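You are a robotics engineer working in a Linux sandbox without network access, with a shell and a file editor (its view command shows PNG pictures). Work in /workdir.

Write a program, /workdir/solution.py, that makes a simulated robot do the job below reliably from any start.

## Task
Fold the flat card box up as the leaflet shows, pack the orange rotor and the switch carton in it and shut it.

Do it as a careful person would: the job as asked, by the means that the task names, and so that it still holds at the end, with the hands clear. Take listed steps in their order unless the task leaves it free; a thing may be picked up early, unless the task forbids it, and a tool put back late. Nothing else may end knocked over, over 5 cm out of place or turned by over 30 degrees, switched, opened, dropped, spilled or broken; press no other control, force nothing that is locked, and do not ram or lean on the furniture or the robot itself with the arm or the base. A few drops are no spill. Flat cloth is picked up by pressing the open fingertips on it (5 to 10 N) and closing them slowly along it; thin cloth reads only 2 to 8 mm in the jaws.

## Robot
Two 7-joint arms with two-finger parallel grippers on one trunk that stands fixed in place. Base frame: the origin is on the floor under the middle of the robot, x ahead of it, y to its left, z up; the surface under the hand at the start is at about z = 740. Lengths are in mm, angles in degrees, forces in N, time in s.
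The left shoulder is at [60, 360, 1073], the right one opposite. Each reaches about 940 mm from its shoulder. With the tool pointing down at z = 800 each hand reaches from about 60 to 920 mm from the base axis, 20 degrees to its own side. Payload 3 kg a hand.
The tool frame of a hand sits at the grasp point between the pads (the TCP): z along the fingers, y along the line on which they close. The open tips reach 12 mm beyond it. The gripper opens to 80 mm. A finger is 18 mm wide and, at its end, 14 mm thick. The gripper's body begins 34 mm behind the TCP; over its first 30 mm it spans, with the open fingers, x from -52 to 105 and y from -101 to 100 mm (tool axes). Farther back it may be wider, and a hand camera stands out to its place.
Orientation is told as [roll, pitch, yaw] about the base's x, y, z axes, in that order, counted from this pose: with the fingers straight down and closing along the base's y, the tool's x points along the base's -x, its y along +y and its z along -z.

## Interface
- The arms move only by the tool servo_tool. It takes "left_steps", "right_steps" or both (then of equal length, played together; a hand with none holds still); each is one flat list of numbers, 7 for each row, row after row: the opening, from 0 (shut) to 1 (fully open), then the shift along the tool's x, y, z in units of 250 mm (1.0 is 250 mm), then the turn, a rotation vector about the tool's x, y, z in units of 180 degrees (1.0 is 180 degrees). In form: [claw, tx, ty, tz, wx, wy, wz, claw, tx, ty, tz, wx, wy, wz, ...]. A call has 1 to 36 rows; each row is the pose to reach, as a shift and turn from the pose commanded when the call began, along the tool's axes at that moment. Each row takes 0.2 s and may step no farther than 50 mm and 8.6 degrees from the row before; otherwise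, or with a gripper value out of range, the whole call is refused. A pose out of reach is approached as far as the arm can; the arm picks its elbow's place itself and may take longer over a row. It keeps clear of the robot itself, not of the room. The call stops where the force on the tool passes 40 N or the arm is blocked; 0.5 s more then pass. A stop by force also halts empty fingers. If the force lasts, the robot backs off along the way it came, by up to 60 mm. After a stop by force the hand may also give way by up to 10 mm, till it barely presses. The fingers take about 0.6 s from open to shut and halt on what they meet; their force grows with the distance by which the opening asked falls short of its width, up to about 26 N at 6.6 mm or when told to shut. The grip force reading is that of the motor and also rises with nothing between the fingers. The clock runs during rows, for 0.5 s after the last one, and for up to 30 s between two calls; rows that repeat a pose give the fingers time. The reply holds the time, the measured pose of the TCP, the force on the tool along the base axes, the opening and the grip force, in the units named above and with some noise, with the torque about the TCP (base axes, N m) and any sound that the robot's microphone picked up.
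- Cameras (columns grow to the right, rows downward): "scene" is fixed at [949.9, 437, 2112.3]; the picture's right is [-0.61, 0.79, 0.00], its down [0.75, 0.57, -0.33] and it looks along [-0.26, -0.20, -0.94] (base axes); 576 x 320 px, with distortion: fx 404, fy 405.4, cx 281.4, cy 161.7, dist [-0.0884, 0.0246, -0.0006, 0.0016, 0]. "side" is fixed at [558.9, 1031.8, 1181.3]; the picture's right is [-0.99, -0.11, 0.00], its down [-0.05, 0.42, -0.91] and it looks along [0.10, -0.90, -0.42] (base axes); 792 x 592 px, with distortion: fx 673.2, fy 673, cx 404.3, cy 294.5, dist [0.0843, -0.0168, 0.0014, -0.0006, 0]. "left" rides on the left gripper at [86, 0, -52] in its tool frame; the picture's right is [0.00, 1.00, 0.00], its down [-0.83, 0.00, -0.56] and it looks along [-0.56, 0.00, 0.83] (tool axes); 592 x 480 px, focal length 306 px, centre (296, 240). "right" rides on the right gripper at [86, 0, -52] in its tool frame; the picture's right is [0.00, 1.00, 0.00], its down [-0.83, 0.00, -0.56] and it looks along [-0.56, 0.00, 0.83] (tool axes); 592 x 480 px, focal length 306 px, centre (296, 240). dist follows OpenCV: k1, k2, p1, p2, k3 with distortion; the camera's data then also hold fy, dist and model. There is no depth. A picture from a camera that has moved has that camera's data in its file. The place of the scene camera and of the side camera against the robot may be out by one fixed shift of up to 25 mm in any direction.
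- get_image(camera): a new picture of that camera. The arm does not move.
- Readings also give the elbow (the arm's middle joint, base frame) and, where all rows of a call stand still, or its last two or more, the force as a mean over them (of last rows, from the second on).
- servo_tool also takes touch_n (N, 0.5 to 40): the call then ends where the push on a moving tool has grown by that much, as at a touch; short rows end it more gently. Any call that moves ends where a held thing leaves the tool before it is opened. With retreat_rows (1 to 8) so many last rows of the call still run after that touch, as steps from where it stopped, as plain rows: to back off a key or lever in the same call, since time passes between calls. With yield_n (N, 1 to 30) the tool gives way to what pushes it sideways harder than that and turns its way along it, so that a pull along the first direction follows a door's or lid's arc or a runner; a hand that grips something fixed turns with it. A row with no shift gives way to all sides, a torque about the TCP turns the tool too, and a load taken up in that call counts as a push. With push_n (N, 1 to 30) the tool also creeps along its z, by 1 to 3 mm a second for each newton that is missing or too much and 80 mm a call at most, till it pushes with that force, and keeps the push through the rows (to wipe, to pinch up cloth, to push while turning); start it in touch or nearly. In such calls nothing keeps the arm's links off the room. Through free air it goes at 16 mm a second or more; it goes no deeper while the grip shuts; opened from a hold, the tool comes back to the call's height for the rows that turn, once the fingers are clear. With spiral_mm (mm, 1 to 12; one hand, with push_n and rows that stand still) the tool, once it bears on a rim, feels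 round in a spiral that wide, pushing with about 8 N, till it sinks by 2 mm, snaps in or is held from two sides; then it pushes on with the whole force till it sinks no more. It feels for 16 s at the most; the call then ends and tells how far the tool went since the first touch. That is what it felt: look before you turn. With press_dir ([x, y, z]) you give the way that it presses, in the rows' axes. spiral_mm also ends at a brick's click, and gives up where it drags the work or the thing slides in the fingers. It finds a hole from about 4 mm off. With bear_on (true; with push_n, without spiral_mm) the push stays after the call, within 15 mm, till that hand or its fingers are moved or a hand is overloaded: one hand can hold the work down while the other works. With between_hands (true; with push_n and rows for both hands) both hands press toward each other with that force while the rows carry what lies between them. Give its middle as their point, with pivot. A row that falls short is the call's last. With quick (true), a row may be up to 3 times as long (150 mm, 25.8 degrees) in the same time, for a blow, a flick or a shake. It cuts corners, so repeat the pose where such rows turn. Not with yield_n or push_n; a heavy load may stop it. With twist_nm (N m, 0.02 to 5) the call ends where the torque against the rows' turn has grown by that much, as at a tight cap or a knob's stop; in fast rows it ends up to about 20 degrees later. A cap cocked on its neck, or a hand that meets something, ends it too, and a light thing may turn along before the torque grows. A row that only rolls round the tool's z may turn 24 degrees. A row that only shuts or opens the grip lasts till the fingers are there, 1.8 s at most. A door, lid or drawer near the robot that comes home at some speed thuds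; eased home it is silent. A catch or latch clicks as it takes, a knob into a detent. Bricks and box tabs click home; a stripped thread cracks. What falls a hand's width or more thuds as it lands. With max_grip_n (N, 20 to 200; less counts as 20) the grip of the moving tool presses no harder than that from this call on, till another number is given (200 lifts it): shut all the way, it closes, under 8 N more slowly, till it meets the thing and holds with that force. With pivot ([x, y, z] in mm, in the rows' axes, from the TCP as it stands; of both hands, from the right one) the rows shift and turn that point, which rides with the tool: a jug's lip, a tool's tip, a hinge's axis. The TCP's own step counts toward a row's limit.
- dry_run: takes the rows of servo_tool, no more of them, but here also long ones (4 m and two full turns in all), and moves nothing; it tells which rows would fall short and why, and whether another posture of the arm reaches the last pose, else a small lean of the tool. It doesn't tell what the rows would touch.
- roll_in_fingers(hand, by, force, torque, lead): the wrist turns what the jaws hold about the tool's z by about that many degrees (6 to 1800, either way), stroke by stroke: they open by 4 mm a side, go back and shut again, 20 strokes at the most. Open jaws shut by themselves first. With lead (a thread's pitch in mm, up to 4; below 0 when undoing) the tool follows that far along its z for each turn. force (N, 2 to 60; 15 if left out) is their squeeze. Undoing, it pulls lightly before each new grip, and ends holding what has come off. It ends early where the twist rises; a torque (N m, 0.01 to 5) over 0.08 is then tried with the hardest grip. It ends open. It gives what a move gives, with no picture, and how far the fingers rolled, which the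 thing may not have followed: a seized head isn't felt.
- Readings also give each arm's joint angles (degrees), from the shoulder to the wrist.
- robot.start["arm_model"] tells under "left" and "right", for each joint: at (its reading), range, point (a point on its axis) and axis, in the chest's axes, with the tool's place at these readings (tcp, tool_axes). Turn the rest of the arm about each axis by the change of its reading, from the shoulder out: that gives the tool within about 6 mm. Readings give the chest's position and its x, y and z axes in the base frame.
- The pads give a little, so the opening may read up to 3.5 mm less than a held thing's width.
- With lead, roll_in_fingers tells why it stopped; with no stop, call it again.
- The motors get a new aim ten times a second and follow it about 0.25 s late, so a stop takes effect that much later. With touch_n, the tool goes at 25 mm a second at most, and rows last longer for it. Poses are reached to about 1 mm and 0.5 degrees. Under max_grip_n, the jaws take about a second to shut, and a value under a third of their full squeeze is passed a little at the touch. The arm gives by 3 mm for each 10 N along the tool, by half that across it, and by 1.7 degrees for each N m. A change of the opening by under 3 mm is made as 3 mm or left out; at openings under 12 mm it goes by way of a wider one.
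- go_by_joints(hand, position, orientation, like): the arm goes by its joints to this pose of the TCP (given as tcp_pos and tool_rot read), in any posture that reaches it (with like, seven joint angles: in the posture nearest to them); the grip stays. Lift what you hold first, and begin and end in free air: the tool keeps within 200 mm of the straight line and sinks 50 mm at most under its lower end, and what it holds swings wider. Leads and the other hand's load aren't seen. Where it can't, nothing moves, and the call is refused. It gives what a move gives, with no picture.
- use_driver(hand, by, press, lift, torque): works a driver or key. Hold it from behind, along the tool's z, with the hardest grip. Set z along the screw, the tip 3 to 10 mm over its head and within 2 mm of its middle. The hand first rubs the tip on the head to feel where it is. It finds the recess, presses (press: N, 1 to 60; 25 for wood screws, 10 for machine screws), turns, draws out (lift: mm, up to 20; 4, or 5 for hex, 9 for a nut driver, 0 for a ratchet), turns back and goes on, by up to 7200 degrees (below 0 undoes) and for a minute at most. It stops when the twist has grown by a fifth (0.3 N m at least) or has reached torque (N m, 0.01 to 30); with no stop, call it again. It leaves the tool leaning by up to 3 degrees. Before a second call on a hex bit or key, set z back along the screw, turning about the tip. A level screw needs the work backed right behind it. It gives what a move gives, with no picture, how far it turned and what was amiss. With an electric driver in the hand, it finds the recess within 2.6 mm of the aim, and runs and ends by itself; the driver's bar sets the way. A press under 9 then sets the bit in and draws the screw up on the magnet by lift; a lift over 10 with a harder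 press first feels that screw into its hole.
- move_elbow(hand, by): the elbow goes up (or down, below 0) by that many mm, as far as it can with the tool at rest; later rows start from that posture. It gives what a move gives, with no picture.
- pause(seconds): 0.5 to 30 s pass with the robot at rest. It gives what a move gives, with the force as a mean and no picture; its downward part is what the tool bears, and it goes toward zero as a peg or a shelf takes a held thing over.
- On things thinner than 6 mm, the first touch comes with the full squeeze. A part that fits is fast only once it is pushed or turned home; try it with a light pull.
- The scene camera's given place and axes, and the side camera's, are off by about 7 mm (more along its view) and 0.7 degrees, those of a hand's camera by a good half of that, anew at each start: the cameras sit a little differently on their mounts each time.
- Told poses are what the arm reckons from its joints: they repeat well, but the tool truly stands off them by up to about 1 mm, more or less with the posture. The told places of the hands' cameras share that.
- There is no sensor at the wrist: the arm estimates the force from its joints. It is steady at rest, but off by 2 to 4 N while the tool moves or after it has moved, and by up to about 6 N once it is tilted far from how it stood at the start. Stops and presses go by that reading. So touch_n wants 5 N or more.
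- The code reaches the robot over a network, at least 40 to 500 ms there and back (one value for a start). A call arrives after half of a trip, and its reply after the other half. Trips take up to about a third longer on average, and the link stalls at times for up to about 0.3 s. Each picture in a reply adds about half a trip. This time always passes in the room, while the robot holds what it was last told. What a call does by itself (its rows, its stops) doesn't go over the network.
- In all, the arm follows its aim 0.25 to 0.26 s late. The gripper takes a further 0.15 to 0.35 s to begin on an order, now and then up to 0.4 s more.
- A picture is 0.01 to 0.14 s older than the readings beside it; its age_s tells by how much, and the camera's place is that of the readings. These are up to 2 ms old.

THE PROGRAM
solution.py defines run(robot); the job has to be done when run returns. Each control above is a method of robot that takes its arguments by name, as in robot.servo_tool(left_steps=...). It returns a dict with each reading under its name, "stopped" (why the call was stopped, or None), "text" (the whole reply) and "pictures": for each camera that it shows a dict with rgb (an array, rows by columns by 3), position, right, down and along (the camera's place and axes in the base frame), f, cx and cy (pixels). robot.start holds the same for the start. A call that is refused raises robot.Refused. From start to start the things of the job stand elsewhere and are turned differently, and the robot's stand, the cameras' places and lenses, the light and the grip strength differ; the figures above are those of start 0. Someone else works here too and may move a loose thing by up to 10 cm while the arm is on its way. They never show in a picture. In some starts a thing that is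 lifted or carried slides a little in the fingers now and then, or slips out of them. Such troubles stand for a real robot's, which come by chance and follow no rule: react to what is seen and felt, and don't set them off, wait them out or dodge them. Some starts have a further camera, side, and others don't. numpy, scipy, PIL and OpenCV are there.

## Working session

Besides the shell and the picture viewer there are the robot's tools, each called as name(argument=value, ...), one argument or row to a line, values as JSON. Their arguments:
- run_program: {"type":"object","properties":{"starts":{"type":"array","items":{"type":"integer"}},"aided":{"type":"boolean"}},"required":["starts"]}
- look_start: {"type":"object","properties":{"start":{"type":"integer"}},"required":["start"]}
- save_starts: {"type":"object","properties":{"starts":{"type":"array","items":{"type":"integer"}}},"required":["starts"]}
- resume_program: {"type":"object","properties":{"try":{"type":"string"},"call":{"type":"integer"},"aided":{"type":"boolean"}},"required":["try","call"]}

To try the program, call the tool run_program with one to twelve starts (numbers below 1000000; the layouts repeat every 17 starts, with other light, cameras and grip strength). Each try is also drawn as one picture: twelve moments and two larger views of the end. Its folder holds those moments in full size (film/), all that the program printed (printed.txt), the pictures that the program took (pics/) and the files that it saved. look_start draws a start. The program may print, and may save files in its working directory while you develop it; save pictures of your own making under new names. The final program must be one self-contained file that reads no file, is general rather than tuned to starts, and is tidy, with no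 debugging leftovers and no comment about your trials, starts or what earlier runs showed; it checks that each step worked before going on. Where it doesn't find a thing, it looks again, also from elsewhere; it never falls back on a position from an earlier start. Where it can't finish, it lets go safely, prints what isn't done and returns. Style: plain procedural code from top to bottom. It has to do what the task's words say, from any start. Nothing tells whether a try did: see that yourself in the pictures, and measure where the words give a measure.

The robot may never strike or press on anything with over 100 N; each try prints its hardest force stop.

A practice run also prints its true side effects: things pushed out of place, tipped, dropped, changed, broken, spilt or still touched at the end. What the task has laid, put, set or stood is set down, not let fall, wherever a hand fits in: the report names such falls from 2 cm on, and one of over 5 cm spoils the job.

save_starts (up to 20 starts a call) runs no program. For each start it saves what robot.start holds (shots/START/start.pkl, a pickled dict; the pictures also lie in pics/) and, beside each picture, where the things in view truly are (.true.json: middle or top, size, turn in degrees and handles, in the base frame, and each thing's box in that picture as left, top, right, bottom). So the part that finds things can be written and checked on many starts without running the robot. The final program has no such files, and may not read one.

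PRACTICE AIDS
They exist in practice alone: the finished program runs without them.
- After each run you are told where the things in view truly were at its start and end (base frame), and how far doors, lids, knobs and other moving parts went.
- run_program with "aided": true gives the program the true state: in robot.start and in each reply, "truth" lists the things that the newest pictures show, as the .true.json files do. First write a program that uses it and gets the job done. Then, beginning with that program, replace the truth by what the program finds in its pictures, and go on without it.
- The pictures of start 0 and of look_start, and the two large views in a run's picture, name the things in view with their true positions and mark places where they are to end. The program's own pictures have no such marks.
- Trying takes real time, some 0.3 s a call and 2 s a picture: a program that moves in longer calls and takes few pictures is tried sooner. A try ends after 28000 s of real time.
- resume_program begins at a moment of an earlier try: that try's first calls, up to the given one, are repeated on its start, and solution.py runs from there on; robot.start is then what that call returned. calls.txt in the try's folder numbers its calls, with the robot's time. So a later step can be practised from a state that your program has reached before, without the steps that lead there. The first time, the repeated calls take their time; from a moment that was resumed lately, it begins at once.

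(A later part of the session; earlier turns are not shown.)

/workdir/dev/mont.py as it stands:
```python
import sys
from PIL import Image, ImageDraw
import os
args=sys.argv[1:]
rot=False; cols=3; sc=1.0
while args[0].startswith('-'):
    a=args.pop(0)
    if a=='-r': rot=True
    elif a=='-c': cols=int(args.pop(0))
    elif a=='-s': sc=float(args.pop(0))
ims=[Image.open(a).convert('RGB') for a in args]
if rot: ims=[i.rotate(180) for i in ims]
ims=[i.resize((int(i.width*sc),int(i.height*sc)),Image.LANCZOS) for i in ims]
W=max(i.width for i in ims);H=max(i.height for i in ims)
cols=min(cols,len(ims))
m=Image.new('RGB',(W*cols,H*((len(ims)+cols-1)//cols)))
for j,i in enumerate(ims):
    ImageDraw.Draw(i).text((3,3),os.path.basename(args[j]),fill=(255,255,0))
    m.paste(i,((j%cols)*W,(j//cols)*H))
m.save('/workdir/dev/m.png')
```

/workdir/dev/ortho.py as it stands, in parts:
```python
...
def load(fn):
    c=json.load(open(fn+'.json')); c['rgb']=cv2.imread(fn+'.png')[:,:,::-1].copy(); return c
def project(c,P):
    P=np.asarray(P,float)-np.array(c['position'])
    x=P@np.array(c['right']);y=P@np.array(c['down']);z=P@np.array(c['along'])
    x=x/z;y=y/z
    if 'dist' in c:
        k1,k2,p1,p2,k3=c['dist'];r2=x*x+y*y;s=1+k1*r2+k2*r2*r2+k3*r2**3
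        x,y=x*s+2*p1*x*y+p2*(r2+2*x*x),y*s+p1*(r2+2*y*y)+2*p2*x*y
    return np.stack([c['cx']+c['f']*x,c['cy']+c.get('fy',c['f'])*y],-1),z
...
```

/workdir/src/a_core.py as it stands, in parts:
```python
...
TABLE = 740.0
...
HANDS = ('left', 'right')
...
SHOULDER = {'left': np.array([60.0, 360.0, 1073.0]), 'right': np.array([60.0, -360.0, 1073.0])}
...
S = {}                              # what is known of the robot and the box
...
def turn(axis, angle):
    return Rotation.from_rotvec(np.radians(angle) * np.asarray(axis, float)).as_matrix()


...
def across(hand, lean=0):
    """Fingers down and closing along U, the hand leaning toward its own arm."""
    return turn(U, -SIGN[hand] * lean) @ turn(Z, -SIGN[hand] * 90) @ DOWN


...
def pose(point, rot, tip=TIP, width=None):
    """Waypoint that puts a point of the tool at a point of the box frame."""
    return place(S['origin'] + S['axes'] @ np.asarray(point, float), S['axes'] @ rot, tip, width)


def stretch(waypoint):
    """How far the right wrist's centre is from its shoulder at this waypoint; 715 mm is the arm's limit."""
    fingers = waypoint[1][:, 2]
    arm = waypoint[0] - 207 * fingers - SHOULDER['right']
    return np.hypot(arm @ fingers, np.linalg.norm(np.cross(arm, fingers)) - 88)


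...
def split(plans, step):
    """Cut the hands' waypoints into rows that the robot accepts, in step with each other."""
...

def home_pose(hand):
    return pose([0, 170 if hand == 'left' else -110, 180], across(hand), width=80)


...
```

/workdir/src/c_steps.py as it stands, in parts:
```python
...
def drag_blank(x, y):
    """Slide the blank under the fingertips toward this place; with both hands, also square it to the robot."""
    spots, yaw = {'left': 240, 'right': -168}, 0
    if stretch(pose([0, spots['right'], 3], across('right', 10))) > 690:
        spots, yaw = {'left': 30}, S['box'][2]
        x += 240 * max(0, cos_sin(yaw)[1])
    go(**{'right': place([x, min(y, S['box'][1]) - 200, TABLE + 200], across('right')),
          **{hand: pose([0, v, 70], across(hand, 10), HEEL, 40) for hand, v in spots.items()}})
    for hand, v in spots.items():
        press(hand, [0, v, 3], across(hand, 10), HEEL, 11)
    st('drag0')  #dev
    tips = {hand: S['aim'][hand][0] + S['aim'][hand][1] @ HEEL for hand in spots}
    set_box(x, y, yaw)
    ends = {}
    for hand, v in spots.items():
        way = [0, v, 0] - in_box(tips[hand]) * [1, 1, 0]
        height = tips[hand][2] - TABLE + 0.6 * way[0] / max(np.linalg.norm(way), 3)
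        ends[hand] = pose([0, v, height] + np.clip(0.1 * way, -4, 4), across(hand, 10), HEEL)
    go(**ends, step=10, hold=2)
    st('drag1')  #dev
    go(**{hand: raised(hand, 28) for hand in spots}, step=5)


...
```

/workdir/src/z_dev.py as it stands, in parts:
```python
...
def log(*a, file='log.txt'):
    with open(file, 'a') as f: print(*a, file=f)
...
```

run_program(
  starts=[0,5],
  aided=true,
)

```text
start 0: the program ran to its end; ended at 76 s after 54 calls; force stops 0; side effects: none; picture: runs/063_start0/film.png
truly, at the start (base frame, mm): flat card box middle [639.0, 216.0, 741.0], turned 23.0 degrees; orange rotor middle [727.0, -183.0, 749.0], turned 5.0 degrees; flat card box inside top [638.0, 217.0, 743.0], turned 23.0 degrees; switch carton middle [779.0, -59.0, 749.0], turned 52.0 degrees; flat card box left back ear middle [487.0, 274.0, 741.0], turned to 0.0 degrees (shut 90.0, open 0.0); flat card box back wall middle [595.0, 320.0, 741.0], turned to -0.0 degrees (shut 90.0, open 0.0); flat card box left side middle [530.0, 170.0, 741.0], turned to 0.0 degrees (shut 90.0, open 0.0); flat card box left lid wing middle [453.0, 381.0, 741.0], turned to 0.0 degrees (shut 90.0, open 0.0); flat card box lid middle [553.0, 420.0, 741.0], turned to -0.0 degrees (shut 90.0, open 0.0); flat card box left front ear middle [574.0, 66.0, 741.0], turned to -0.0 degrees (shut 90.0, open 0.0); flat card box right back ear middle [704.0, 365.0, 741.0], turned to 0.0 degrees (shut 90.0, open 0.0); flat card box front wall middle [683.0, 111.0, 741.0], turned to -0.0 degrees (shut 90.0, open 0.0); flat card box right side middle [748.0, 262.0, 741.0], turned to -0.0 degrees (shut 90.0, open 0.0); flat card box inner wall middle [706.0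, 57.0, 741.0], turned to -0.0 degrees (shut 90.0, open 0.0); flat card box wall top middle [695.0, 84.0, 741.0], turned to -0.0 degrees (shut 90.0, open 0.0); flat card box right lid wing middle [651.0, 465.0, 741.0], turned to 0.0 degrees (shut 90.0, open 0.0)
truly, at the end (base frame, mm): flat card box middle [564.0, 148.0, 742.0], turned 1.0 degrees; orange rotor middle [727.0, -183.0, 749.0], turned 5.0 degrees; flat card box inside top [564.0, 150.0, 743.0], turned 1.0 degrees; switch carton middle [779.0, -59.0, 749.0], turned 52.0 degrees; flat card box front wall middle [565.0, 35.0, 742.0], turned to 0.0 degrees (shut 90.0, open 0.0); flat card box wall top middle [565.0, 5.0, 742.0], turned to -0.0 degrees (shut 90.0, open 0.0); flat card box back wall middle [563.0, 261.0, 741.0], turned to -0.0 degrees (shut 90.0, open 0.0); flat card box lid middle [562.0, 369.0, 741.0], turned to 0.0 degrees (shut 90.0, open 0.0); flat card box inner wall middle [566.0, -25.0, 741.0], turned to 0.0 degrees (shut 90.0, open 0.0); flat card box left front ear middle [447.0, 34.0, 742.0], turned to 0.0 degrees (shut 90.0, open 0.0); flat card box left lid wing middle [454.0, 371.0, 741.0], turned to 0.0 degrees (shut 90.0, open 0.0); flat card box right front ear middle [683.0, 36.0, 742.0], turned to 0.0 degrees (shut 90.0, open 0.0); flat card box right lid wing middle [669.0, 374.0, 742.0], turned to 0.0 degrees (shut 90.0, open 0.0); flat card box left back ear middle [445.0, 259.0, 742.0], turned to 0.0 degrees (shut 90.0, open 0.0); flat card box right back ear middle [681.0, 261.0, 742.0], turned to 0.0 degrees (shut 90.0, open 0.0); flat card box lid flap middle [561.0, 473.0, 742.0], turned to 0.0 degrees (shut 90.0, open 0.0)
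truly, parts that move: flat card box left back ear turns from 90 (shut) to 0 (open) degrees: 0 at the start, 0 to 0 on the way, 0 at the end; flat card box back wall turns from 90 (shut) to 0 (open) degrees: -0 at the start, -0 to -0 on the way, -0 at the end; flat card box left side turns from 90 (shut) to 0 (open) degrees: 0 at the start, 0 to 0 on the way, 0 at the end; flat card box left lid wing turns from 90 (shut) to 0 (open) degrees: 0 at the start, 0 to 0 on the way, 0 at the end; flat card box lid turns from 90 (shut) to 0 (open) degrees: -0 at the start, -0 to -0 on the way, 0 at the end; flat card box left front ear turns from 90 (shut) to 0 (open) degrees: -0 at the start, -0 to -0 on the way, 0 at the end; flat card box right back ear turns from 90 (shut) to 0 (open) degrees: 0 at the start, 0 to 0 on the way, 0 at the end; flat card box front wall turns from 90 (shut) to 0 (open) degrees: -0 at the start, -0 to -0 on the way, 0 at the end
Not done: test, and what follows it.

start 5: the program ran to its end; ended at 25 s after 15 calls; force stops 0; side effects: none; picture: runs/063_start5/film.png
truly, at the start (base frame, mm): flat card box middle [746.0, 295.0, 741.0], turned 17.0 degrees; orange rotor middle [747.0, -68.0, 749.0], turned -125.0 degrees; flat card box inside top [745.0, 297.0, 743.0], turned 17.0 degrees; switch carton middle [609.0, -36.0, 749.0], turned -30.0 degrees; flat card box left back ear middle [600.0, 368.0, 741.0], turned to 0.0 degrees (shut 90.0, open 0.0); flat card box left side middle [633.0, 260.0, 741.0], turned to 0.0 degrees (shut 90.0, open 0.0); flat card box left lid wing middle [577.0, 478.0, 741.0], turned to 0.0 degrees (shut 90.0, open 0.0); flat card box left front ear middle [666.0, 153.0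, 741.0], turned to -0.0 degrees (shut 90.0, open 0.0); flat card box back wall middle [713.0, 403.0, 741.0], turned to -0.0 degrees (shut 90.0, open 0.0); flat card box lid middle [681.0, 507.0, 741.0], turned to 0.0 degrees (shut 90.0, open 0.0); flat card box front wall middle [779.0, 187.0, 741.0], turned to -0.0 degrees (shut 90.0, open 0.0)
truly, at the end (base frame, mm): flat card box middle [690.0, 241.0, 742.0], turned 15.0 degrees; orange rotor middle [747.0, -68.0, 749.0], turned -125.0 degrees; flat card box inside top [690.0, 243.0, 743.0], turned 15.0 degrees; switch carton middle [609.0, -36.0, 749.0], turned -30.0 degrees; flat card box front wall middle [720.0, 132.0, 742.0], turned to 0.0 degrees (shut 90.0, open 0.0); flat card box wall top middle [727.0, 103.0, 742.0], turned to 0.0 degrees (shut 90.0, open 0.0); flat card box lid middle [632.0, 455.0, 741.0], turned to 0.0 degrees (shut 90.0, open 0.0); flat card box inner wall middle [735.0, 74.0, 742.0], turned to 0.0 degrees (shut 90.0, open 0.0); flat card box back wall middle [660.0, 350.0, 742.0], turned to -0.0 degrees (shut 90.0, open 0.0); flat card box left lid wing middle [527.0, 430.0, 742.0], turned to 0.0 degrees (shut 90.0, open 0.0); flat card box left front ear middle [606.0, 101.0, 742.0], turned to 0.0 degrees (shut 90.0, open 0.0); flat card box left back ear middle [547.0, 319.0, 742.0], turned to 0.0 degrees (shut 90.0, open 0.0); flat card box right front ear middle [833.0, 163.0, 742.0], turned to 0.0 degrees (shut 90.0, open 0.0); flat card box right lid wing middle [735.0, 486.0, 742.0], turned to 0.0 degrees (shut 90.0, open 0.0); flat card box left side middle [576.0, 210.0, 742.0], turned to 0.0 degrees (shut 90.0, open 0.0); flat card box right back ear middle [774.0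, 380.0, 742.0], turned to 0.0 degrees (shut 90.0, open 0.0)
truly, parts that move: flat card box left back ear turns from 90 (shut) to 0 (open) degrees: 0 at the start, 0 to 0 on the way, 0 at the end; flat card box left side turns from 90 (shut) to 0 (open) degrees: 0 at the start, 0 to 0 on the way, 0 at the end; flat card box left lid wing turns from 90 (shut) to 0 (open) degrees: 0 at the start, 0 to 0 on the way, 0 at the end; flat card box left front ear turns from 90 (shut) to 0 (open) degrees: -0 at the start, -0 to -0 on the way, 0 at the end; flat card box back wall turns from 90 (shut) to 0 (open) degrees: -0 at the start, -0 to -0 on the way, -0 at the end; flat card box lid turns from 90 (shut) to 0 (open) degrees: 0 at the start, 0 to 0 on the way, 0 at the end; flat card box front wall turns from 90 (shut) to 0 (open) degrees: -0 at the start, -0 to -0 on the way, 0 at the end; flat card box wall top turns from 90 (shut) to 0 (open) degrees: -0 at the start, -0 to -0 on the way, 0 at the end
Not done: a pose is out of reach, and what follows it.
```

```bash
cd /workdir; dev/L | cut -c1-150; grep -h "drag\|>>" runs/063_start*/detail.txt | cut -c1-150
```

```text
# 063_start0
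surve #5 t=3 box 639 216 22.8 sw-1/-0 
bringblankintoreach #21 t=30 box 577 211 4.8 sw0/5 
bringblankintoreach #34 t=48 box 565 212 1.3 sw0/5 
calib #41 t=56 box 565 212 1.3 sw0/5 
bringblankintoplace #54 t=75 box 564 148 0.6 sw0/5 
GIVEUP test
# 063_start5
surve #5 t=2 box 746 295 17.0 sw-1/-0 
GIVEUP a pose is out of reach
drag0 #15 t=21 L 0 231 4.7 F -5 1 10 w40 R -1 -159 4.5 F -4 -1 8 w40 sw2/14 | 0 0 y23 
drag1 #16 t=25 L 2 231 4.6 F -3 -6 11 w40 R -1 -159 4.7 F 5 3 8 w39 sw2/8 | 18 0 y5 
drag0 #28 t=41 L -1 231 4.8 F -4 -3 9 w40 R -1 -159 4.6 F -2 -1 8 w40 sw3/9 | 0 0 y5 
drag1 #29 t=43 L 1 232 4.7 F -3 0 6 w40 R 0 -160 4.8 F 3 0 8 w39 sw2/8 | 6 1 y1 
drag0 #48 t=68 L 0 231 4.8 F -3 -2 7 w40 R -1 -160 4.7 F -1 -2 8 w40 sw3/8 | 0 0 y1 
drag1 #49 t=70 L 1 228 4.6 F -1 3 8 w40 R 0 -162 4.7 F 0 4 7 w40 sw4/9 | 4 7 y1 
drag0 #11 t=16 L 0 21 5.0 F -3 2 12 w40 sw5/3 | 0 0 y17 
drag1 #12 t=19 L -1 20 4.7 F 2 3 11 w40 sw5/3 | 21 3 y15 
   >> right hand out of reach, approached as far as the arm can: row 5 (row 5: the arm is stretched; short by 5.0 mm and 1.0 degrees)
```

```bash
cd /workdir; python3 - <<'E'
p='src/c_steps.py'; s=open(p).read()
s=s.replace("np.clip(0.1 * way, -4, 4)","np.clip(0.12 * way, -15, 15)")
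open(p,'w').write(s)
p='src/a_core.py'; s=open(p).read()
s=s.replace('''def home_pose(hand):
    return pose([0, 170 if hand == 'left' else -110, 180], across(hand), width=80)
''','''def within_reach(waypoint):
    """This waypoint of the right hand, drawn toward its shoulder as far as it takes."""
    position, rot, width = waypoint
    while stretch((position, rot)) > 690:
        position = position + 0.01 * (SHOULDER['right'] - position) * [1, 1, 0]
    return position, rot, width


def home_pose(hand):
    if hand == 'left':
        return pose([0, 255, 190], across(hand), width=80)
    return within_reach(pose([0, -125, 190], across(hand), width=80))
''')
open(p,'w').write(s)
E
ls runs/061_start2/pics/*_right.png | tr '\n' ' '; python3 dev/mont.py -c 3 -s 0.85 $(ls runs/061_start2/pics/*_right.png | sed -n '4p;9p;11p;12p;15p;18p')
```

```text
runs/061_start2/pics/000_right.png runs/061_start2/pics/005_right.png runs/061_start2/pics/025_right.png runs/061_start2/pics/029_right.png runs/061_start2/pics/034_right.png runs/061_start2/pics/051_right.png runs/061_start2/pics/077_right.png runs/061_start2/pics/100_right.png runs/061_start2/pics/113_right.png runs/061_start2/pics/147_right.png runs/061_start2/pics/180_right.png runs/061_start2/pics/235_right.png runs/061_start2/pics/281_right.png runs/061_start2/pics/320_right.png runs/061_start2/pics/338_right.png runs/061_start2/pics/341_right.png runs/061_start2/pics/356_right.png runs/061_start2/pics/359_right.png runs/061_start2/pics/374_right.png runs/061_start2/pics/407_right.png 
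```

View /workdir/dev/m.png

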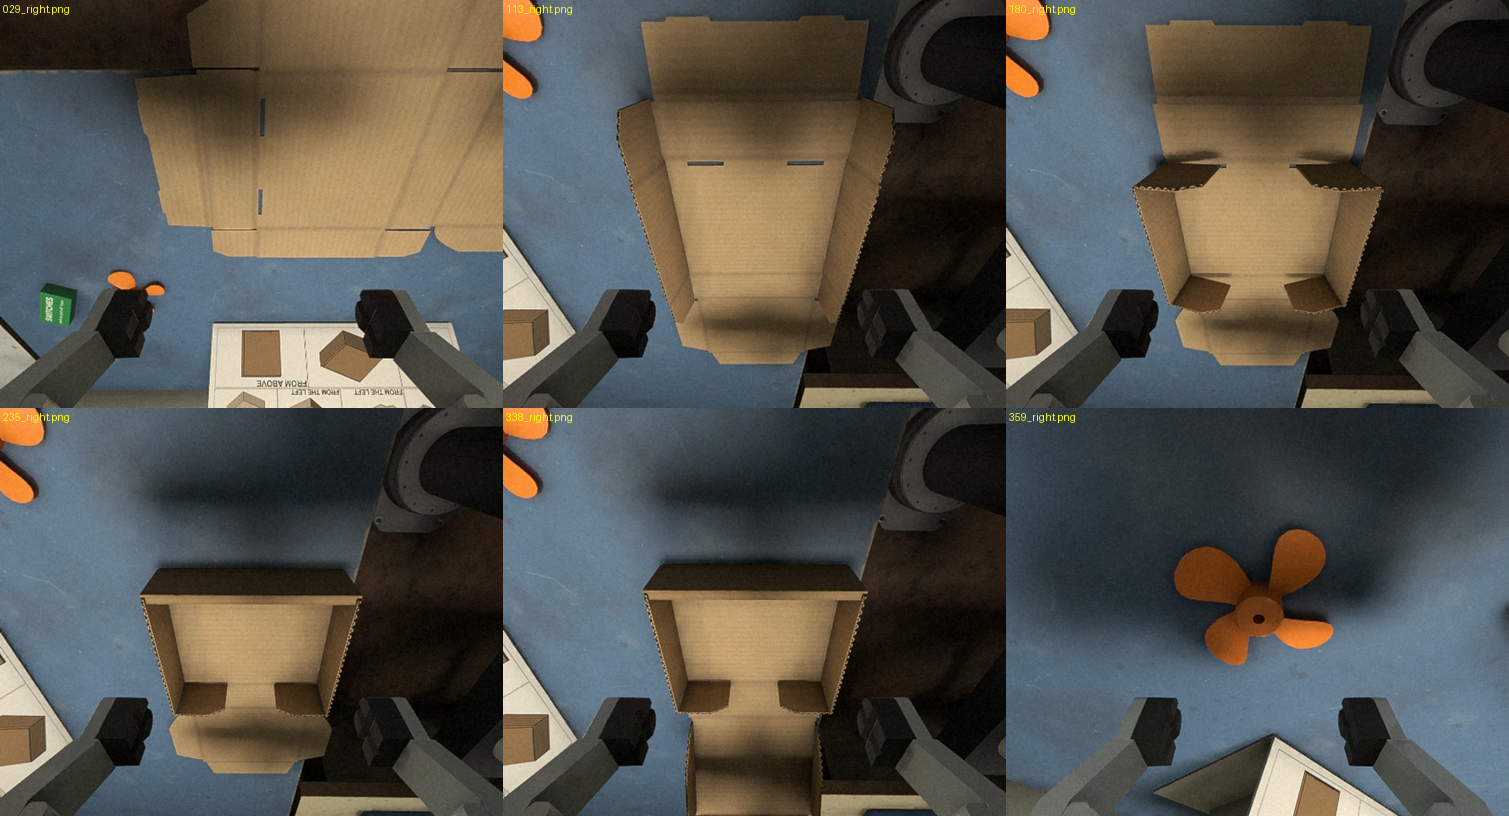

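```bash
cd /workdir; cat > /tmp/col.py <<'E'
import sys,json,numpy as np,cv2
sys.path.insert(0,'dev'); from ortho import *
np.set_printoptions(precision=2,suppress=True,linewidth=200)
import re
LAY=eval(re.search(r'LAY = (.*)',open('src/z_dev.py').read()).group(1))
for s in range(17):
    T={}
    for c in ['scene','side','left','right']:
        try:
            for t in json.load(open(f'shots/{s}/pics/000_{c}.true.json'))['things']: T[t['name']]=t
        except Exception: pass
    b=T['flat card box']; e,en=min(LAY.items(),key=lambda kv:np.hypot(kv[0][0]-b['centre'][0],kv[0][1]-b['centre'][1]))[1]
    out=''
    for cam in ['scene','left','right']:
        c=load(f'shots/{s}/pics/000_{cam}'); im=np.log(cv2.GaussianBlur(c['rgb'].astype('f4'),(0,0),1)+3)
        def med(P):
            q,d=project(c,P); q=q.astype(int); ok=(q[:,0]>=0)&(q[:,0]<im.shape[1])&(q[:,1]>=0)&(q[:,1]<im.shape[0])
            if ok.sum()<20: return None
            return im[q[ok,1],q[ok,0]]
        r=np.random.RandomState(0)
        A=med(np.c_[b['centre'][:2]+r.uniform(-120,120,(2000,2)),np.full(2000,742)])
        B=med(np.c_[r.uniform(e+20,900,3000),r.uniform(en+20,600,3000),np.full(3000,740)])
        F=med(np.c_[r.uniform(e-150,e-30,1000),r.uniform(-300,400,1000),np.full(1000,740)])
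        def f(X,lo,hi):
            if X is None: return '      -        '
            k=(X[:,0]-X[:,2]>lo)&(X[:,0]-X[:,2]<hi)
            if k.sum()<20: return '      -        '
            X=X[k]; return '%5.2f %5.2f %3.0f'%(np.median(X[:,0]-X[:,2]),np.median(X[:,1]-(X[:,0]+X[:,2])/2),np.exp(np.median(X[:,1])))
        if cam!='right' or s<4: out+=' | '+cam[0]+('d' if 'dist' in c else '')+' %3.0f '%c['f']+f(A,.3,1.2)+' ;'+f(B,-2,-.25)+' ;'+f(F,.3,2)
    print('%2d'%s,out[:130])
E
python3 /tmp/col.py
```

```text
 0  | sd 404  0.51  0.06 152 ;-0.29  0.00 111 ; 0.50 -0.02  47 | l 306  0.43  0.07 134 ;-0.46  0.03  94 ; 0.45 -0.00  35 | r 306  0.4
 1  | sd 321  0.53  0.09 118 ;-0.31  0.03 106 ; 0.55  0.01  35 | l 306  0.44  0.09 114 ;-0.46  0.05 100 ;      -         | r 306  0.4
 2  | sd 348  0.53  0.07 161 ;-0.28  0.02 105 ; 0.57  0.00  27 | l 306  0.48  0.07 144 ;-0.40  0.03  90 ; 0.55  0.00  27 | r 306  0.5
 3  | sd 268  0.54  0.11 220 ;      -         ; 0.60  0.00  73 | l 306  0.65  0.07 187 ;      -         ; 0.74  0.01  37 | r 306  0.6
 4  | sd 377  0.48  0.08 163 ;-0.31  0.03 119 ; 0.50  0.00  38 | l 306  0.43  0.07 182 ;-0.42  0.04 107 ;      -        
 5  | sd 404  0.38  0.06 147 ;-0.41  0.02 116 ; 0.52  0.00  27 | l 306  0.47  0.04 163 ;-0.35  0.00 121 ; 0.58 -0.02  32
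 6  | sd 349  0.52  0.07 153 ;-0.30  0.01 106 ; 0.53 -0.02  49 | l 306  0.44  0.06 165 ;-0.40  0.01 109 ; 0.46 -0.02  43
 7  | sd 321  0.33  0.08 148 ;-0.47  0.03 121 ; 0.32 -0.00  50 | l 306  0.38  0.07 130 ;-0.52  0.03 103 ;      -        
 8  | sd 304  0.55  0.06 112 ;-0.28  0.01 121 ; 0.47 -0.01  38 | l 306  0.60  0.06  93 ;-0.33  0.01  97 ;      -        
 9  | sd 274  0.33  0.06 148 ;-0.48  0.02 115 ; 0.33 -0.03  42 | l 306  0.35  0.05 178 ;-0.51  0.01 130 ;      -        
10  | sd 344  0.34  0.06 168 ;-0.47  0.01 118 ; 0.41 -0.03  24 | l 306  0.33  0.05 140 ;-0.57  0.01 109 ;      -        
11  | sd 284  0.53  0.08 148 ;-0.30  0.02  98 ; 0.59 -0.02  28 | l 306  0.44  0.07 162 ;-0.44  0.03 106 ;      -        
12  | sd 335  0.62  0.08 145 ;      -         ; 0.62 -0.00  56 | l 306  0.54  0.08 103 ;-0.37  0.03  70 ; 0.65  0.01  25
13  | sd 404  0.50  0.05 124 ;-0.33 -0.00 108 ; 0.49 -0.03  45 | l 306  0.42  0.05 141 ;-0.46  0.01  97 ;      -        
14  | sd 261  0.53  0.10 139 ;-0.30  0.05 102 ; 0.51  0.02  54 | l 306  0.61  0.09 116 ;-0.31  0.05  76 ;      -        
15  | sd 404  0.39  0.05 136 ;-0.37  0.01 135 ; 0.44 -0.02  40 | l 306  0.52  0.07 130 ;-0.37  0.02 131 ;      -        
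16  | sd 316  0.53  0.08 120 ;-0.30  0.03 129 ; 0.53  0.01  44 | l 306  0.50  0.08 150 ;-0.38  0.04 146 ;      -        
```

```bash
cd /workdir; cat > /tmp/ev.py <<'E'
import sys,json,numpy as np,cv2,glob
sys.path.insert(0,'dev'); from ortho import *
rows=[]
for f in ['runs/061_start2/pics/180_right','runs/061_start2/pics/337_left','runs/061_start9/pics/'+sorted(x[-12:-4] for x in glob.glob('runs/061_start9/pics/*left.png'))[-1],'shots/3/pics/000_scene']:
    c=load(f); im=np.log(cv2.GaussianBlur(c['rgb'].astype('f4'),(0,0),1.5)+3)
    w=im[...,0]-im[...,2]; g=im[...,1]-(im[...,0]+im[...,2])/2
    t=(w<-0.1)&(im[...,1]>3.5); w=w-np.median(w[t])-0.4; g=g-np.median(g[t])
    a=cv2.applyColorMap(np.clip(w*128+128,0,255).astype('u1'),cv2.COLORMAP_JET); b=cv2.applyColorMap(np.clip(g*900+128,0,255).astype('u1'),cv2.COLORMAP_JET)
    rows.append(np.vstack([cv2.resize(x,(395,320),interpolation=cv2.INTER_AREA) for x in (c['rgb'][:,:,::-1],a,b)]))
cv2.imwrite('dev/m.png',np.hstack(rows))
E
python3 /tmp/ev.py
```

```text
(no output)
```

View /workdir/dev/m.png

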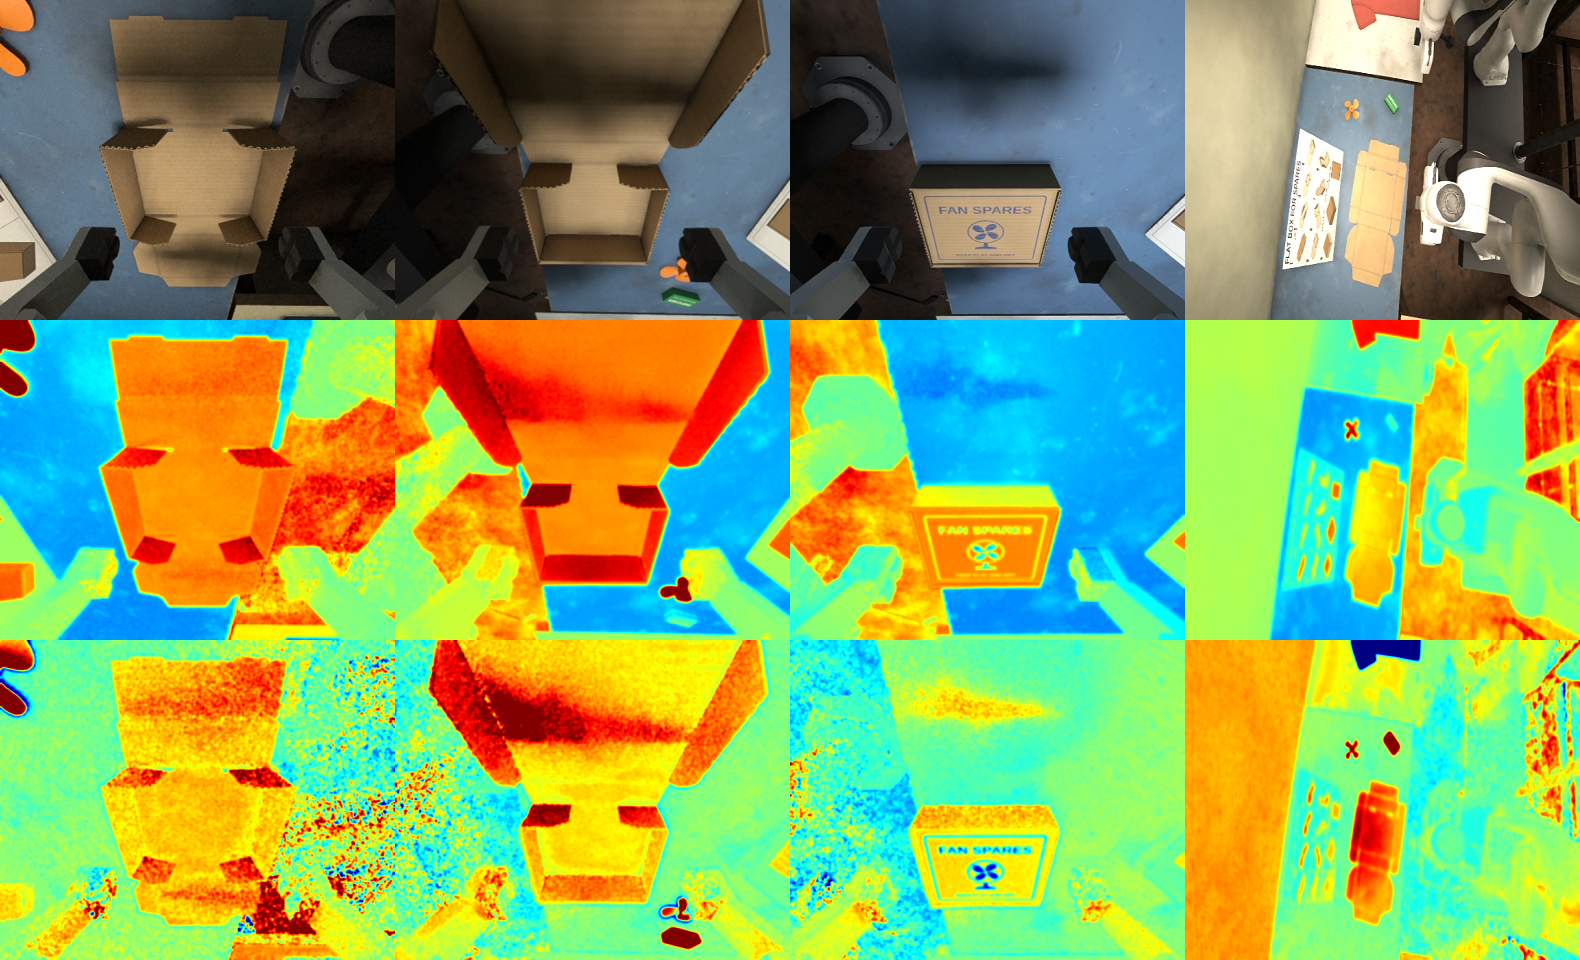

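```bash
cd /workdir; cat > src/b_model.py <<'E'

# ---------------------------------------------------------------- the shape of the box

def mirrored(half):
    return half + [(-u, v) for u, v in half[::-1]]


def side_name(sign):
    return 'far ' if sign > 0 else 'near '


def list_panels():
    """Each panel's parent, the way it points from its crease, and its outline in the flat blank, begun on that crease."""
    panels = {
        'floor': (None, V, mirrored([(91.5, -86.5), (91.5, 86.5)])),
        'front wall': ('floor', -V, mirrored([(92.5, -86.5), (92.5, -139.6)])),
        'wall top': ('front wall', -V, mirrored([(92.5, -139.6), (92.5, -146.5)])),
        'inner wall': ('wall top', -V, mirrored([(87, -146.5), (87, -198), (70, -198), (68, -200.5), (35, -200.5), (33, -198)])),
        'back wall': ('floor', V, mirrored([(92.5, 86.5), (92.5, 139.5)])),
        'lid': ('back wall', V, mirrored([(87, 139.5), (87, 302.4)])),
        'flap': ('lid', V, mirrored([(83, 302.4), (72, 347)]))}
    ear = [(94, 83), (143, 83), (143, 124), (134, 142), (94, 142)]
    wing = [(87, 146.5), (97, 147.5), (107, 154.5), (117, 166.5), (125, 181.5), (132, 197.5), (132, 282), (87, 298)]
    for sign in (1, -1):
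        side = side_name(sign) + 'side'
        panels[side] = ('floor', sign * U, [(sign * u, v) for u, v in ((91.5, -83), (145, -83), (145, 83), (91.5, 83))])
        panels[side_name(sign) + 'front ear'] = (side, -V, [(sign * u, -v) for u, v in ear])
        panels[side_name(sign) + 'back ear'] = (side, V, [(sign * u, v) for u, v in ear])
        panels[side_name(sign) + 'wing'] = ('lid', sign * U, [(sign * u, v) for u, v in wing])
    return panels


PANELS = list_panels()
NAMES = list(PANELS)
OUTLINES = [np.array([(u, v, 0) for u, v in outline], float) for _, _, outline in PANELS.values()]


def draw_blank():
    """Map of the flat blank, in mm from (-200, -250), that holds each panel's number and -1 elsewhere."""
    blank = np.full((650, 400), -1, np.int16)
    for number, outline in enumerate(OUTLINES):
        cv2.fillPoly(blank, [np.int32(np.round(outline[:, :2] + (200, 250)))], number)
    return blank


BLANK = draw_blank()


def panel_at(points):
    cells = np.clip(np.round(points[..., :2] + (200, 250)), 0, (399, 649)).astype(int)
    return BLANK[cells[..., 1], cells[..., 0]]


def list_marks():
    """Points along the panels' edges and creases: place, direction, panel, and whether it is on a crease."""
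    marks = []
    for number, outline in enumerate(OUTLINES[1:], 1):
        parent, outward, _ = PANELS[NAMES[number]]
        for start, end in zip(outline, np.roll(outline, -1, 0)):
            count = round(np.linalg.norm(end - start) / 6)
            for point in start + (end - start) * ((np.arange(count) + 0.5) / max(count, 1))[:, None]:
                way = (end - start) / np.linalg.norm(end - start)
                beside = {NAMES[n] for n in panel_at(point + np.outer([-1.2, 1.2], np.cross(way, Z))) if n >= 0}
                if not any(PANELS[name][0] == NAMES[number] for name in beside):
                    marks.append((point, way, number, abs((point - outline[0]) @ outward) < 0.1))
    return [np.array(column) for column in zip(*marks)]


MARKS, MARK_WAYS, MARK_PANELS, MARK_CREASES = list_marks()

# The model is one vector: the box's x, y and yaw, its creases' angles, and how each hand's camera sits on its mount.
POSE = [0, 1, 2]
HINGE = {name: number + 2 for number, name in enumerate(NAMES) if number}
MOUNT = {'left': list(range(17, 23)), 'right': list(range(23, 29))}


def angle(name):
    return S['model'][HINGE[name]]


def panel_frames(model):
    """Rotations and shifts that take each panel's middle plane from the flat blank to the base frame."""
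    rots, shifts = [turn(Z, model[2])], [np.array([model[0], model[1], TABLE + 1.5])]
    for number, (parent, outward, _) in enumerate(list(PANELS.values())[1:], 1):
        above, bend, crease = NAMES.index(parent), turn((outward[1], -outward[0], 0), model[number + 2]), OUTLINES[number][0]
        rots.append(rots[above] @ bend)
        shifts.append(shifts[above] + rots[above] @ (crease - bend @ crease))
    return np.array(rots), np.array(shifts)


def box_faces(model):
    return [outline @ rot.T + shift for outline, rot, shift in zip(OUTLINES, *panel_frames(model))]


# ---------------------------------------------------------------- pictures

def make_view(picture, hand):
    """A hand camera's picture as maps of its colours, balanced on the blue of the table."""
    def tones(blur):
        red, green, blue = cv2.split(np.log(cv2.GaussianBlur(picture['rgb'].astype(np.float32), (0, 0), blur) + 6))
        return green, red - blue, green - (red + blue) / 2

    light, warm, green = tones(1.4)
    table = (warm < -0.08) & (light > 3.5) & (np.abs(green) < 0.12)
    if table.mean() > 0.01:
        warm, green = warm - np.median(warm[table]) - 0.4, green - np.median(green[table])
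    centre = np.array([picture['cx'], picture['cy']]) - 0.5
    rows, columns = np.indices(light.shape)
    clear = (rows - centre[1] < 0.26 * picture['f']) | (np.abs(columns - centre[0]) < 0.31 * picture['f'])    # of the fingers
    rotor = np.clip((warm - 0.95) / 0.15, -1, 1)
    carton = np.clip(np.minimum((green - 0.16) / 0.05, (0.2 - warm) / 0.1), -1, 1)
    card = np.clip(np.minimum(warm / 0.15, (green - 0.015) / 0.03), -1, 1) * (warm < 1.3) * (carton < 0)
    sharp_light, sharp_warm, _ = tones(0.8)
    return {'hand': hand, 'position': np.array(picture['position'], float), 'f': picture['f'], 'centre': centre,
            'axes': np.array([picture['right'], picture['down'], picture['along']], float), 'clear': clear,
            'card': card * clear, 'rotor': rotor * clear, 'carton': carton * clear, 'table': (warm < -0.15) & clear,
            'tones': np.dstack([sharp_light, sharp_warm])}


def camera(view, model):
    """The camera's place and axes, corrected for how it sits on its mount."""
    mount = model[MOUNT[view['hand']]]
    return view['position'] + mount[:3] @ view['axes'], turn(mount[3:], 1) @ view['axes']


def project(view, model, points):
    position, axes = camera(view, model)
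    local = (points - position) @ axes.T
    return view['centre'] + view['f'] * local[..., :2] / np.maximum(local[..., 2:], 15)


def unproject(view, pixel, height):
    """The point at this height over the table that a pixel shows."""
    position, axes = camera(view, S['model'])
    way = np.append((pixel - view['centre']) / view['f'], 1) @ axes
    return position + way * (TABLE + height - position[2]) / way[2]


def sample(image, pixels, mode=cv2.INTER_LINEAR):
    return cv2.remap(image, pixels.astype(np.float32), None, mode)


def overlap(view, colour, model, faces):
    """Pixels of this colour that the faces cover, less the other pixels that they cover."""
    mask = np.zeros(view['clear'].shape, np.uint8)
    for face in faces:
        cv2.fillPoly(mask, [np.int32(project(view, model, face) * 16)], 1, shift=4)
    return cv2.mean(view[colour], mask)[0] * cv2.countNonZero(mask)


def mark_points(frames, lifts):
    rots, shifts = frames[0][MARK_PANELS], frames[1][MARK_PANELS]
    return np.einsum('nij,nj->ni', rots, MARKS + np.outer(lifts, Z)) + shifts


def marks_in_view(view, model, frames):
    """The marks that show in a view: which, how far off the card's middle, their pixels, normals and spacing."""
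    rots, shifts = frames
    eyes = np.einsum('kji,kj->ki', rots, camera(view, model)[0] - shifts)
    lifts = (1.5 * np.sign(eyes[:, 2]) * np.interp(np.abs(rots[:, 2, 2]), [0.5, 0.9], [LIFT, 1]))[MARK_PANELS]
    points = mark_points(frames, lifts)
    sight = (points[None] - shifts[:, None]) @ rots - eyes[:, None]
    part = -eyes[:, None, 2] / np.where(sight[..., 2] == 0, 1e-9, sight[..., 2])
    crossed = panel_at(eyes[:, None] + np.clip(part, 0, 1)[..., None] * sight) == np.arange(len(NAMES))[:, None]
    hidden = (crossed & (part > 0) & (part < 0.985) & (MARK_PANELS != np.arange(len(NAMES))[:, None])).any(0)
    pixels = project(view, model, points)
    ways = project(view, model, points + np.einsum('nij,nj->ni', rots[MARK_PANELS], MARK_WAYS)) - pixels
    spacing = np.linalg.norm(ways, axis=1) + 1e-9
    inside = sample(view['clear'].view(np.uint8), pixels[None], cv2.INTER_NEAREST)[0] > 0
    inside &= np.all(np.abs(pixels - view['centre']) < view['centre'] - 8, axis=1)
    shown = inside & ~hidden & (points[:, 2] > TABLE - 5) & (~MARK_CREASES | (np.abs(model[MARK_PANELS + 2]) > 45))
    return shown, lifts, pixels[shown], (ways[:, ::-1] * (1, -1) / spacing[:, None])[shown], 6 * spacing[shown]


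def contrast(view, pixels, normals, offsets):
    """How sharply the picture changes across each mark, at these distances from it."""
    line = pixels[:, None] + normals[:, None] * offsets[:, None]
    change = 0
    for aside in (-2, 0, 2):
        moved = line + aside * normals[:, None, ::-1] * (1, -1)
        change += sample(view['tones'], moved + normals[:, None]) - sample(view['tones'], moved - normals[:, None])
    return np.linalg.norm(change, axis=2) / 3


def likeness(views, model):
    """How well the model's outline and edges agree with the views."""
    frames, faces, total = panel_frames(model), box_faces(model), 0
    for view in views:
        total += overlap(view, 'card', model, faces)
        shown, _, pixels, normals, spacing = marks_in_view(view, model, frames)
        if shown.any():
            strength = contrast(view, pixels, normals, np.array([-1.5, 0, 1.5])) @ [0.3, 0.4, 0.3]
            total += 8 * spacing @ (np.minimum(strength / 0.25, 1) - 0.4)
    return total


def climb(score, start, units, steps):
    """Raise a score by changing one number at a time, in ever smaller steps; units maps index to step size."""
    best, top = start.copy(), score(start)
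    for step in steps:
        improved = True
        while improved:
            improved = False
            for (index, unit), sign in itertools.product(units.items(), (1, -1)):
                trial = best.copy()
                trial[index] += sign * step * unit
                value = score(trial)
                if value > top + 1:
                    best, top, improved = trial, value, True
    return best


def settle(views, start, spreads, reaches):
    """Fit the model's edges to the pictures' by least squares; spreads maps index to how far it may be off."""
    model, free, stiffness = start.copy(), list(spreads), 2 / np.array(list(spreads.values()))
    for reach in reaches:
        nudged = [model + 0.1 * np.eye(len(model))[index] for index in free]
        frames, nudged_frames = panel_frames(model), [panel_frames(other) for other in nudged]
        slopes, gaps = [np.diag(stiffness)], [stiffness * (start - model)[free]]
        for view in views:
            shown, lifts, pixels, normals, _ = marks_in_view(view, model, frames)
            if not shown.any():
                continue
            offsets = np.arange(-reach, reach + 0.1, 0.5)
            strength = contrast(view, pixels, normals, offsets)
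            weights = strength ** 4 * np.exp(-(offsets / reach) ** 2) + 1e-12
            gap = weights @ offsets / weights.sum(1)
            trust = np.minimum(strength.max(1) / 0.3, 1) ** 2 / np.hypot(1, 3 * gap / reach)
            moves = [project(view, other, mark_points(moved, lifts)[shown]) - pixels for other, moved in zip(nudged, nudged_frames)]
            slopes.append(trust[:, None] * np.einsum('kni,ni->nk', moves, normals) / 0.1)
            gaps.append(trust * gap)
        model[free] += np.linalg.lstsq(np.vstack(slopes), np.concatenate(gaps), rcond=None)[0]
    return model


def coverage(views, model):
    """The share of the model's outline, where the views show it, that has the card's colour."""
    faces = box_faces(model)
    area = sum(overlap({**view, 'any': np.abs(view['card'])}, 'any', model, faces) for view in views)
    return (1 + sum(overlap(view, 'card', model, faces) for view in views) / max(area, 5000)) / 2


def fit_outline(views, start, steps):
    def score(model):
        faces = box_faces(model)
        return sum(overlap(view, 'card', model, faces) for view in views)

    return climb(score, start, {0: 1, 1: 1, 2: 0.3}, steps)


def fit_box(views, start, chains=(), loose=()):
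    """Find the box again: the creases of each chain may have turned by any angle, the loose ones by a little."""
    def score(model):
        return likeness(views, model)

    free = [HINGE[name] for name in (*itertools.chain(*chains), *loose)]
    model = start.copy()
    for _ in range(2):
        for chain in chains:
            grid = {1: range(-92, 125, 4), 2: range(0, 100, 9), 3: range(0, 100, 18)}[len(chain)]
            trials = [model] + [model.copy() for _ in range(len(grid) ** len(chain))]
            for trial, angles in zip(trials[1:], itertools.product(grid, repeat=len(chain))):
                trial[[HINGE[name] for name in chain]] = angles
            model = max(trials, key=score)
        before = model
        model = fit_outline(views, model, (32, 16, 8, 4, 2))
        model = climb(score, model, {0: 1, 1: 1, 2: 0.3, **dict.fromkeys(free, 2)}, (4, 2, 1))
        if np.linalg.norm((model - before)[POSE] * (1, 1, 3)) < 3:
            break
    return settle(views, model, {0: 5, 1: 5, 2: 2, **dict.fromkeys(free, 3)}, (3, 3, 3, 3))


def fit_mounts(views, start):
    """Find how the cameras sit on their mounts from views of the flat blank, taken with the hands turned two ways."""
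    spreads = {0: 20, 1: 20, 2: 5}
    for hand in HANDS:
        spreads.update(zip(MOUNT[hand], (4, 4, 4, 0.5, 0.5, 0.5)))
    return settle(views, fit_outline(views, start, (16, 8, 4, 2)), spreads, (14, 14, 10, 10, 7, 5, 4, 3, 3, 3, 3))

LIFT = 0
E
python3 - <<'E'
p='/workdir/src/a_core.py'; s=open(p).read()
s=s.replace("import re\n","import itertools\nimport re\n")
s=s.replace("    return Rotation.from_rotvec(np.radians(angle) * np.asarray(axis, float)).as_matrix()","    return cv2.Rodrigues(np.radians(angle) * np.asarray(axis, float))[0]")
open(p,'w').write(s)
E
cat > dev/vis.py <<'E'
# harness for the vision code
import sys,json,glob,re,time,numpy as np,cv2
cv2.setNumThreads(1)
sys.path.insert(0,'/workdir/dev'); from ortho import load
np.set_printoptions(precision=1,suppress=True,linewidth=200)
G={}; exec(open('/workdir/src/a_core.py').read()+open('/workdir/src/b_model.py').read(),G)
globals().update({k:v for k,v in G.items() if not k.startswith('__')})
def records(t):
    d='/workdir/runs/'+t; fs=[f[:-4] for f in sorted(glob.glob(d+'/pics/*.png')) if '/000_' not in f]
    R=[json.loads(l) for l in open(d+'/truth.jsonl')]; assert len(fs)==len(R),(len(fs),len(R))
    st={int(re.search(r'#(\d+)',l).group(1)):l.split()[0] for l in open(d+'/log.txt') if '#' in l}
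    for f,r in zip(fs,R): r['file']=f; r['stage']=st.get(r['call'])
    return R
def view(r): 
    p=load(r['file']); v=make_view(p,r['cam']); v['rgb']=p['rgb']; return v
def truth_model(r,base=None):
    m=np.zeros(29) if base is None else base.copy(); m[:3]=r['box']
    for k,a in r['angles'].items(): m[HINGE[k]]=a
    return m
def draw(v,m,sc=1.5):
    im=cv2.resize(np.uint8(255*(v['rgb'][:,:,::-1]/255.)**.7),None,fx=sc,fy=sc,interpolation=cv2.INTER_CUBIC)
    for p in marks_in_view(v,m,panel_frames(m))[2]: cv2.circle(im,tuple(np.int32(((p+.5)*sc-.5)*16)),14,(0,255,0),-1,cv2.LINE_AA,4)
    return im
E
cat > /tmp/t1.py <<'E'
exec(open('/workdir/dev/vis.py').read())
for t in sys.argv[1:]:
    R=records(t); i=[k for k,r in enumerate(R) if r['stage']=='calib'][0]
    vs=[view(r) for r in R[i-3:i+1]]; m0=truth_model(R[i]); m=m0.copy(); m[:3]+=[4,-4,1]; t0=time.time()
    m=fit_mounts(vs,m); print(t,(m-m0)[:3].round(2),m[17:23].round(2),m[23:].round(2),'%.1fs'%(time.time()-t0))
cv2.imwrite('/workdir/dev/m.png',np.vstack([np.hstack([draw(v,m,1.3) for v in vs[:2]]),np.hstack([draw(v,m,1.3) for v in vs[2:]])]))
E
python3 /tmp/t1.py 061_start{0,3,5,9,14,2} 058_start11
```

```text
061_start0 [ 0.3 -0.1  0. ] [ 0.4 -0.5 -4.4  0.3 -0.2 -0.6] [ 0.8  1.5 -4.6 -0.2  0.4 -0.1] 0.2s
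061_start3 [-0.  -0.1 -0.4] [-3.3  1.9  4.2  0.3  0.1 -0.3] [ 3.2  2.2  7.8 -0.2  0.1 -0.5] 0.3s
061_start5 [-0.2  0.1 -0.5] [ 1.7 -1.  -3.7  0.2  0.4 -0.8] [-0.2 -1.1  0.2 -0.2  0.7 -0.4] 0.2s
061_start9 [0.1 0.2 0.2] [ 0.6  1.2  5.3 -0.2 -0.3  0.3] [-0.2 -3.2 -1.1  0.3 -0.3  0.4] 0.2s
061_start14 [1.1 0.2 0.7] [ 1.4  3.5  6.7 -0.1 -0.6  1. ] [  1.4   0.5 -12.4  -0.5  -0.2   0.8] 0.2s
061_start2 [-0.1  0.3  0.3] [-4.5  0.4  2.6 -0.  -0.2  0.6] [ 0.  -2.   2.6  0.5  0.1  0.4] 0.2s
058_start11 [-0.7 -0.3 -0.3] [-2.4  2.5 -6.7  0.1 -0.  -0.2] [-0.1 -0.9 -3.7  0.2  0.1 -0.1] 0.2s
```

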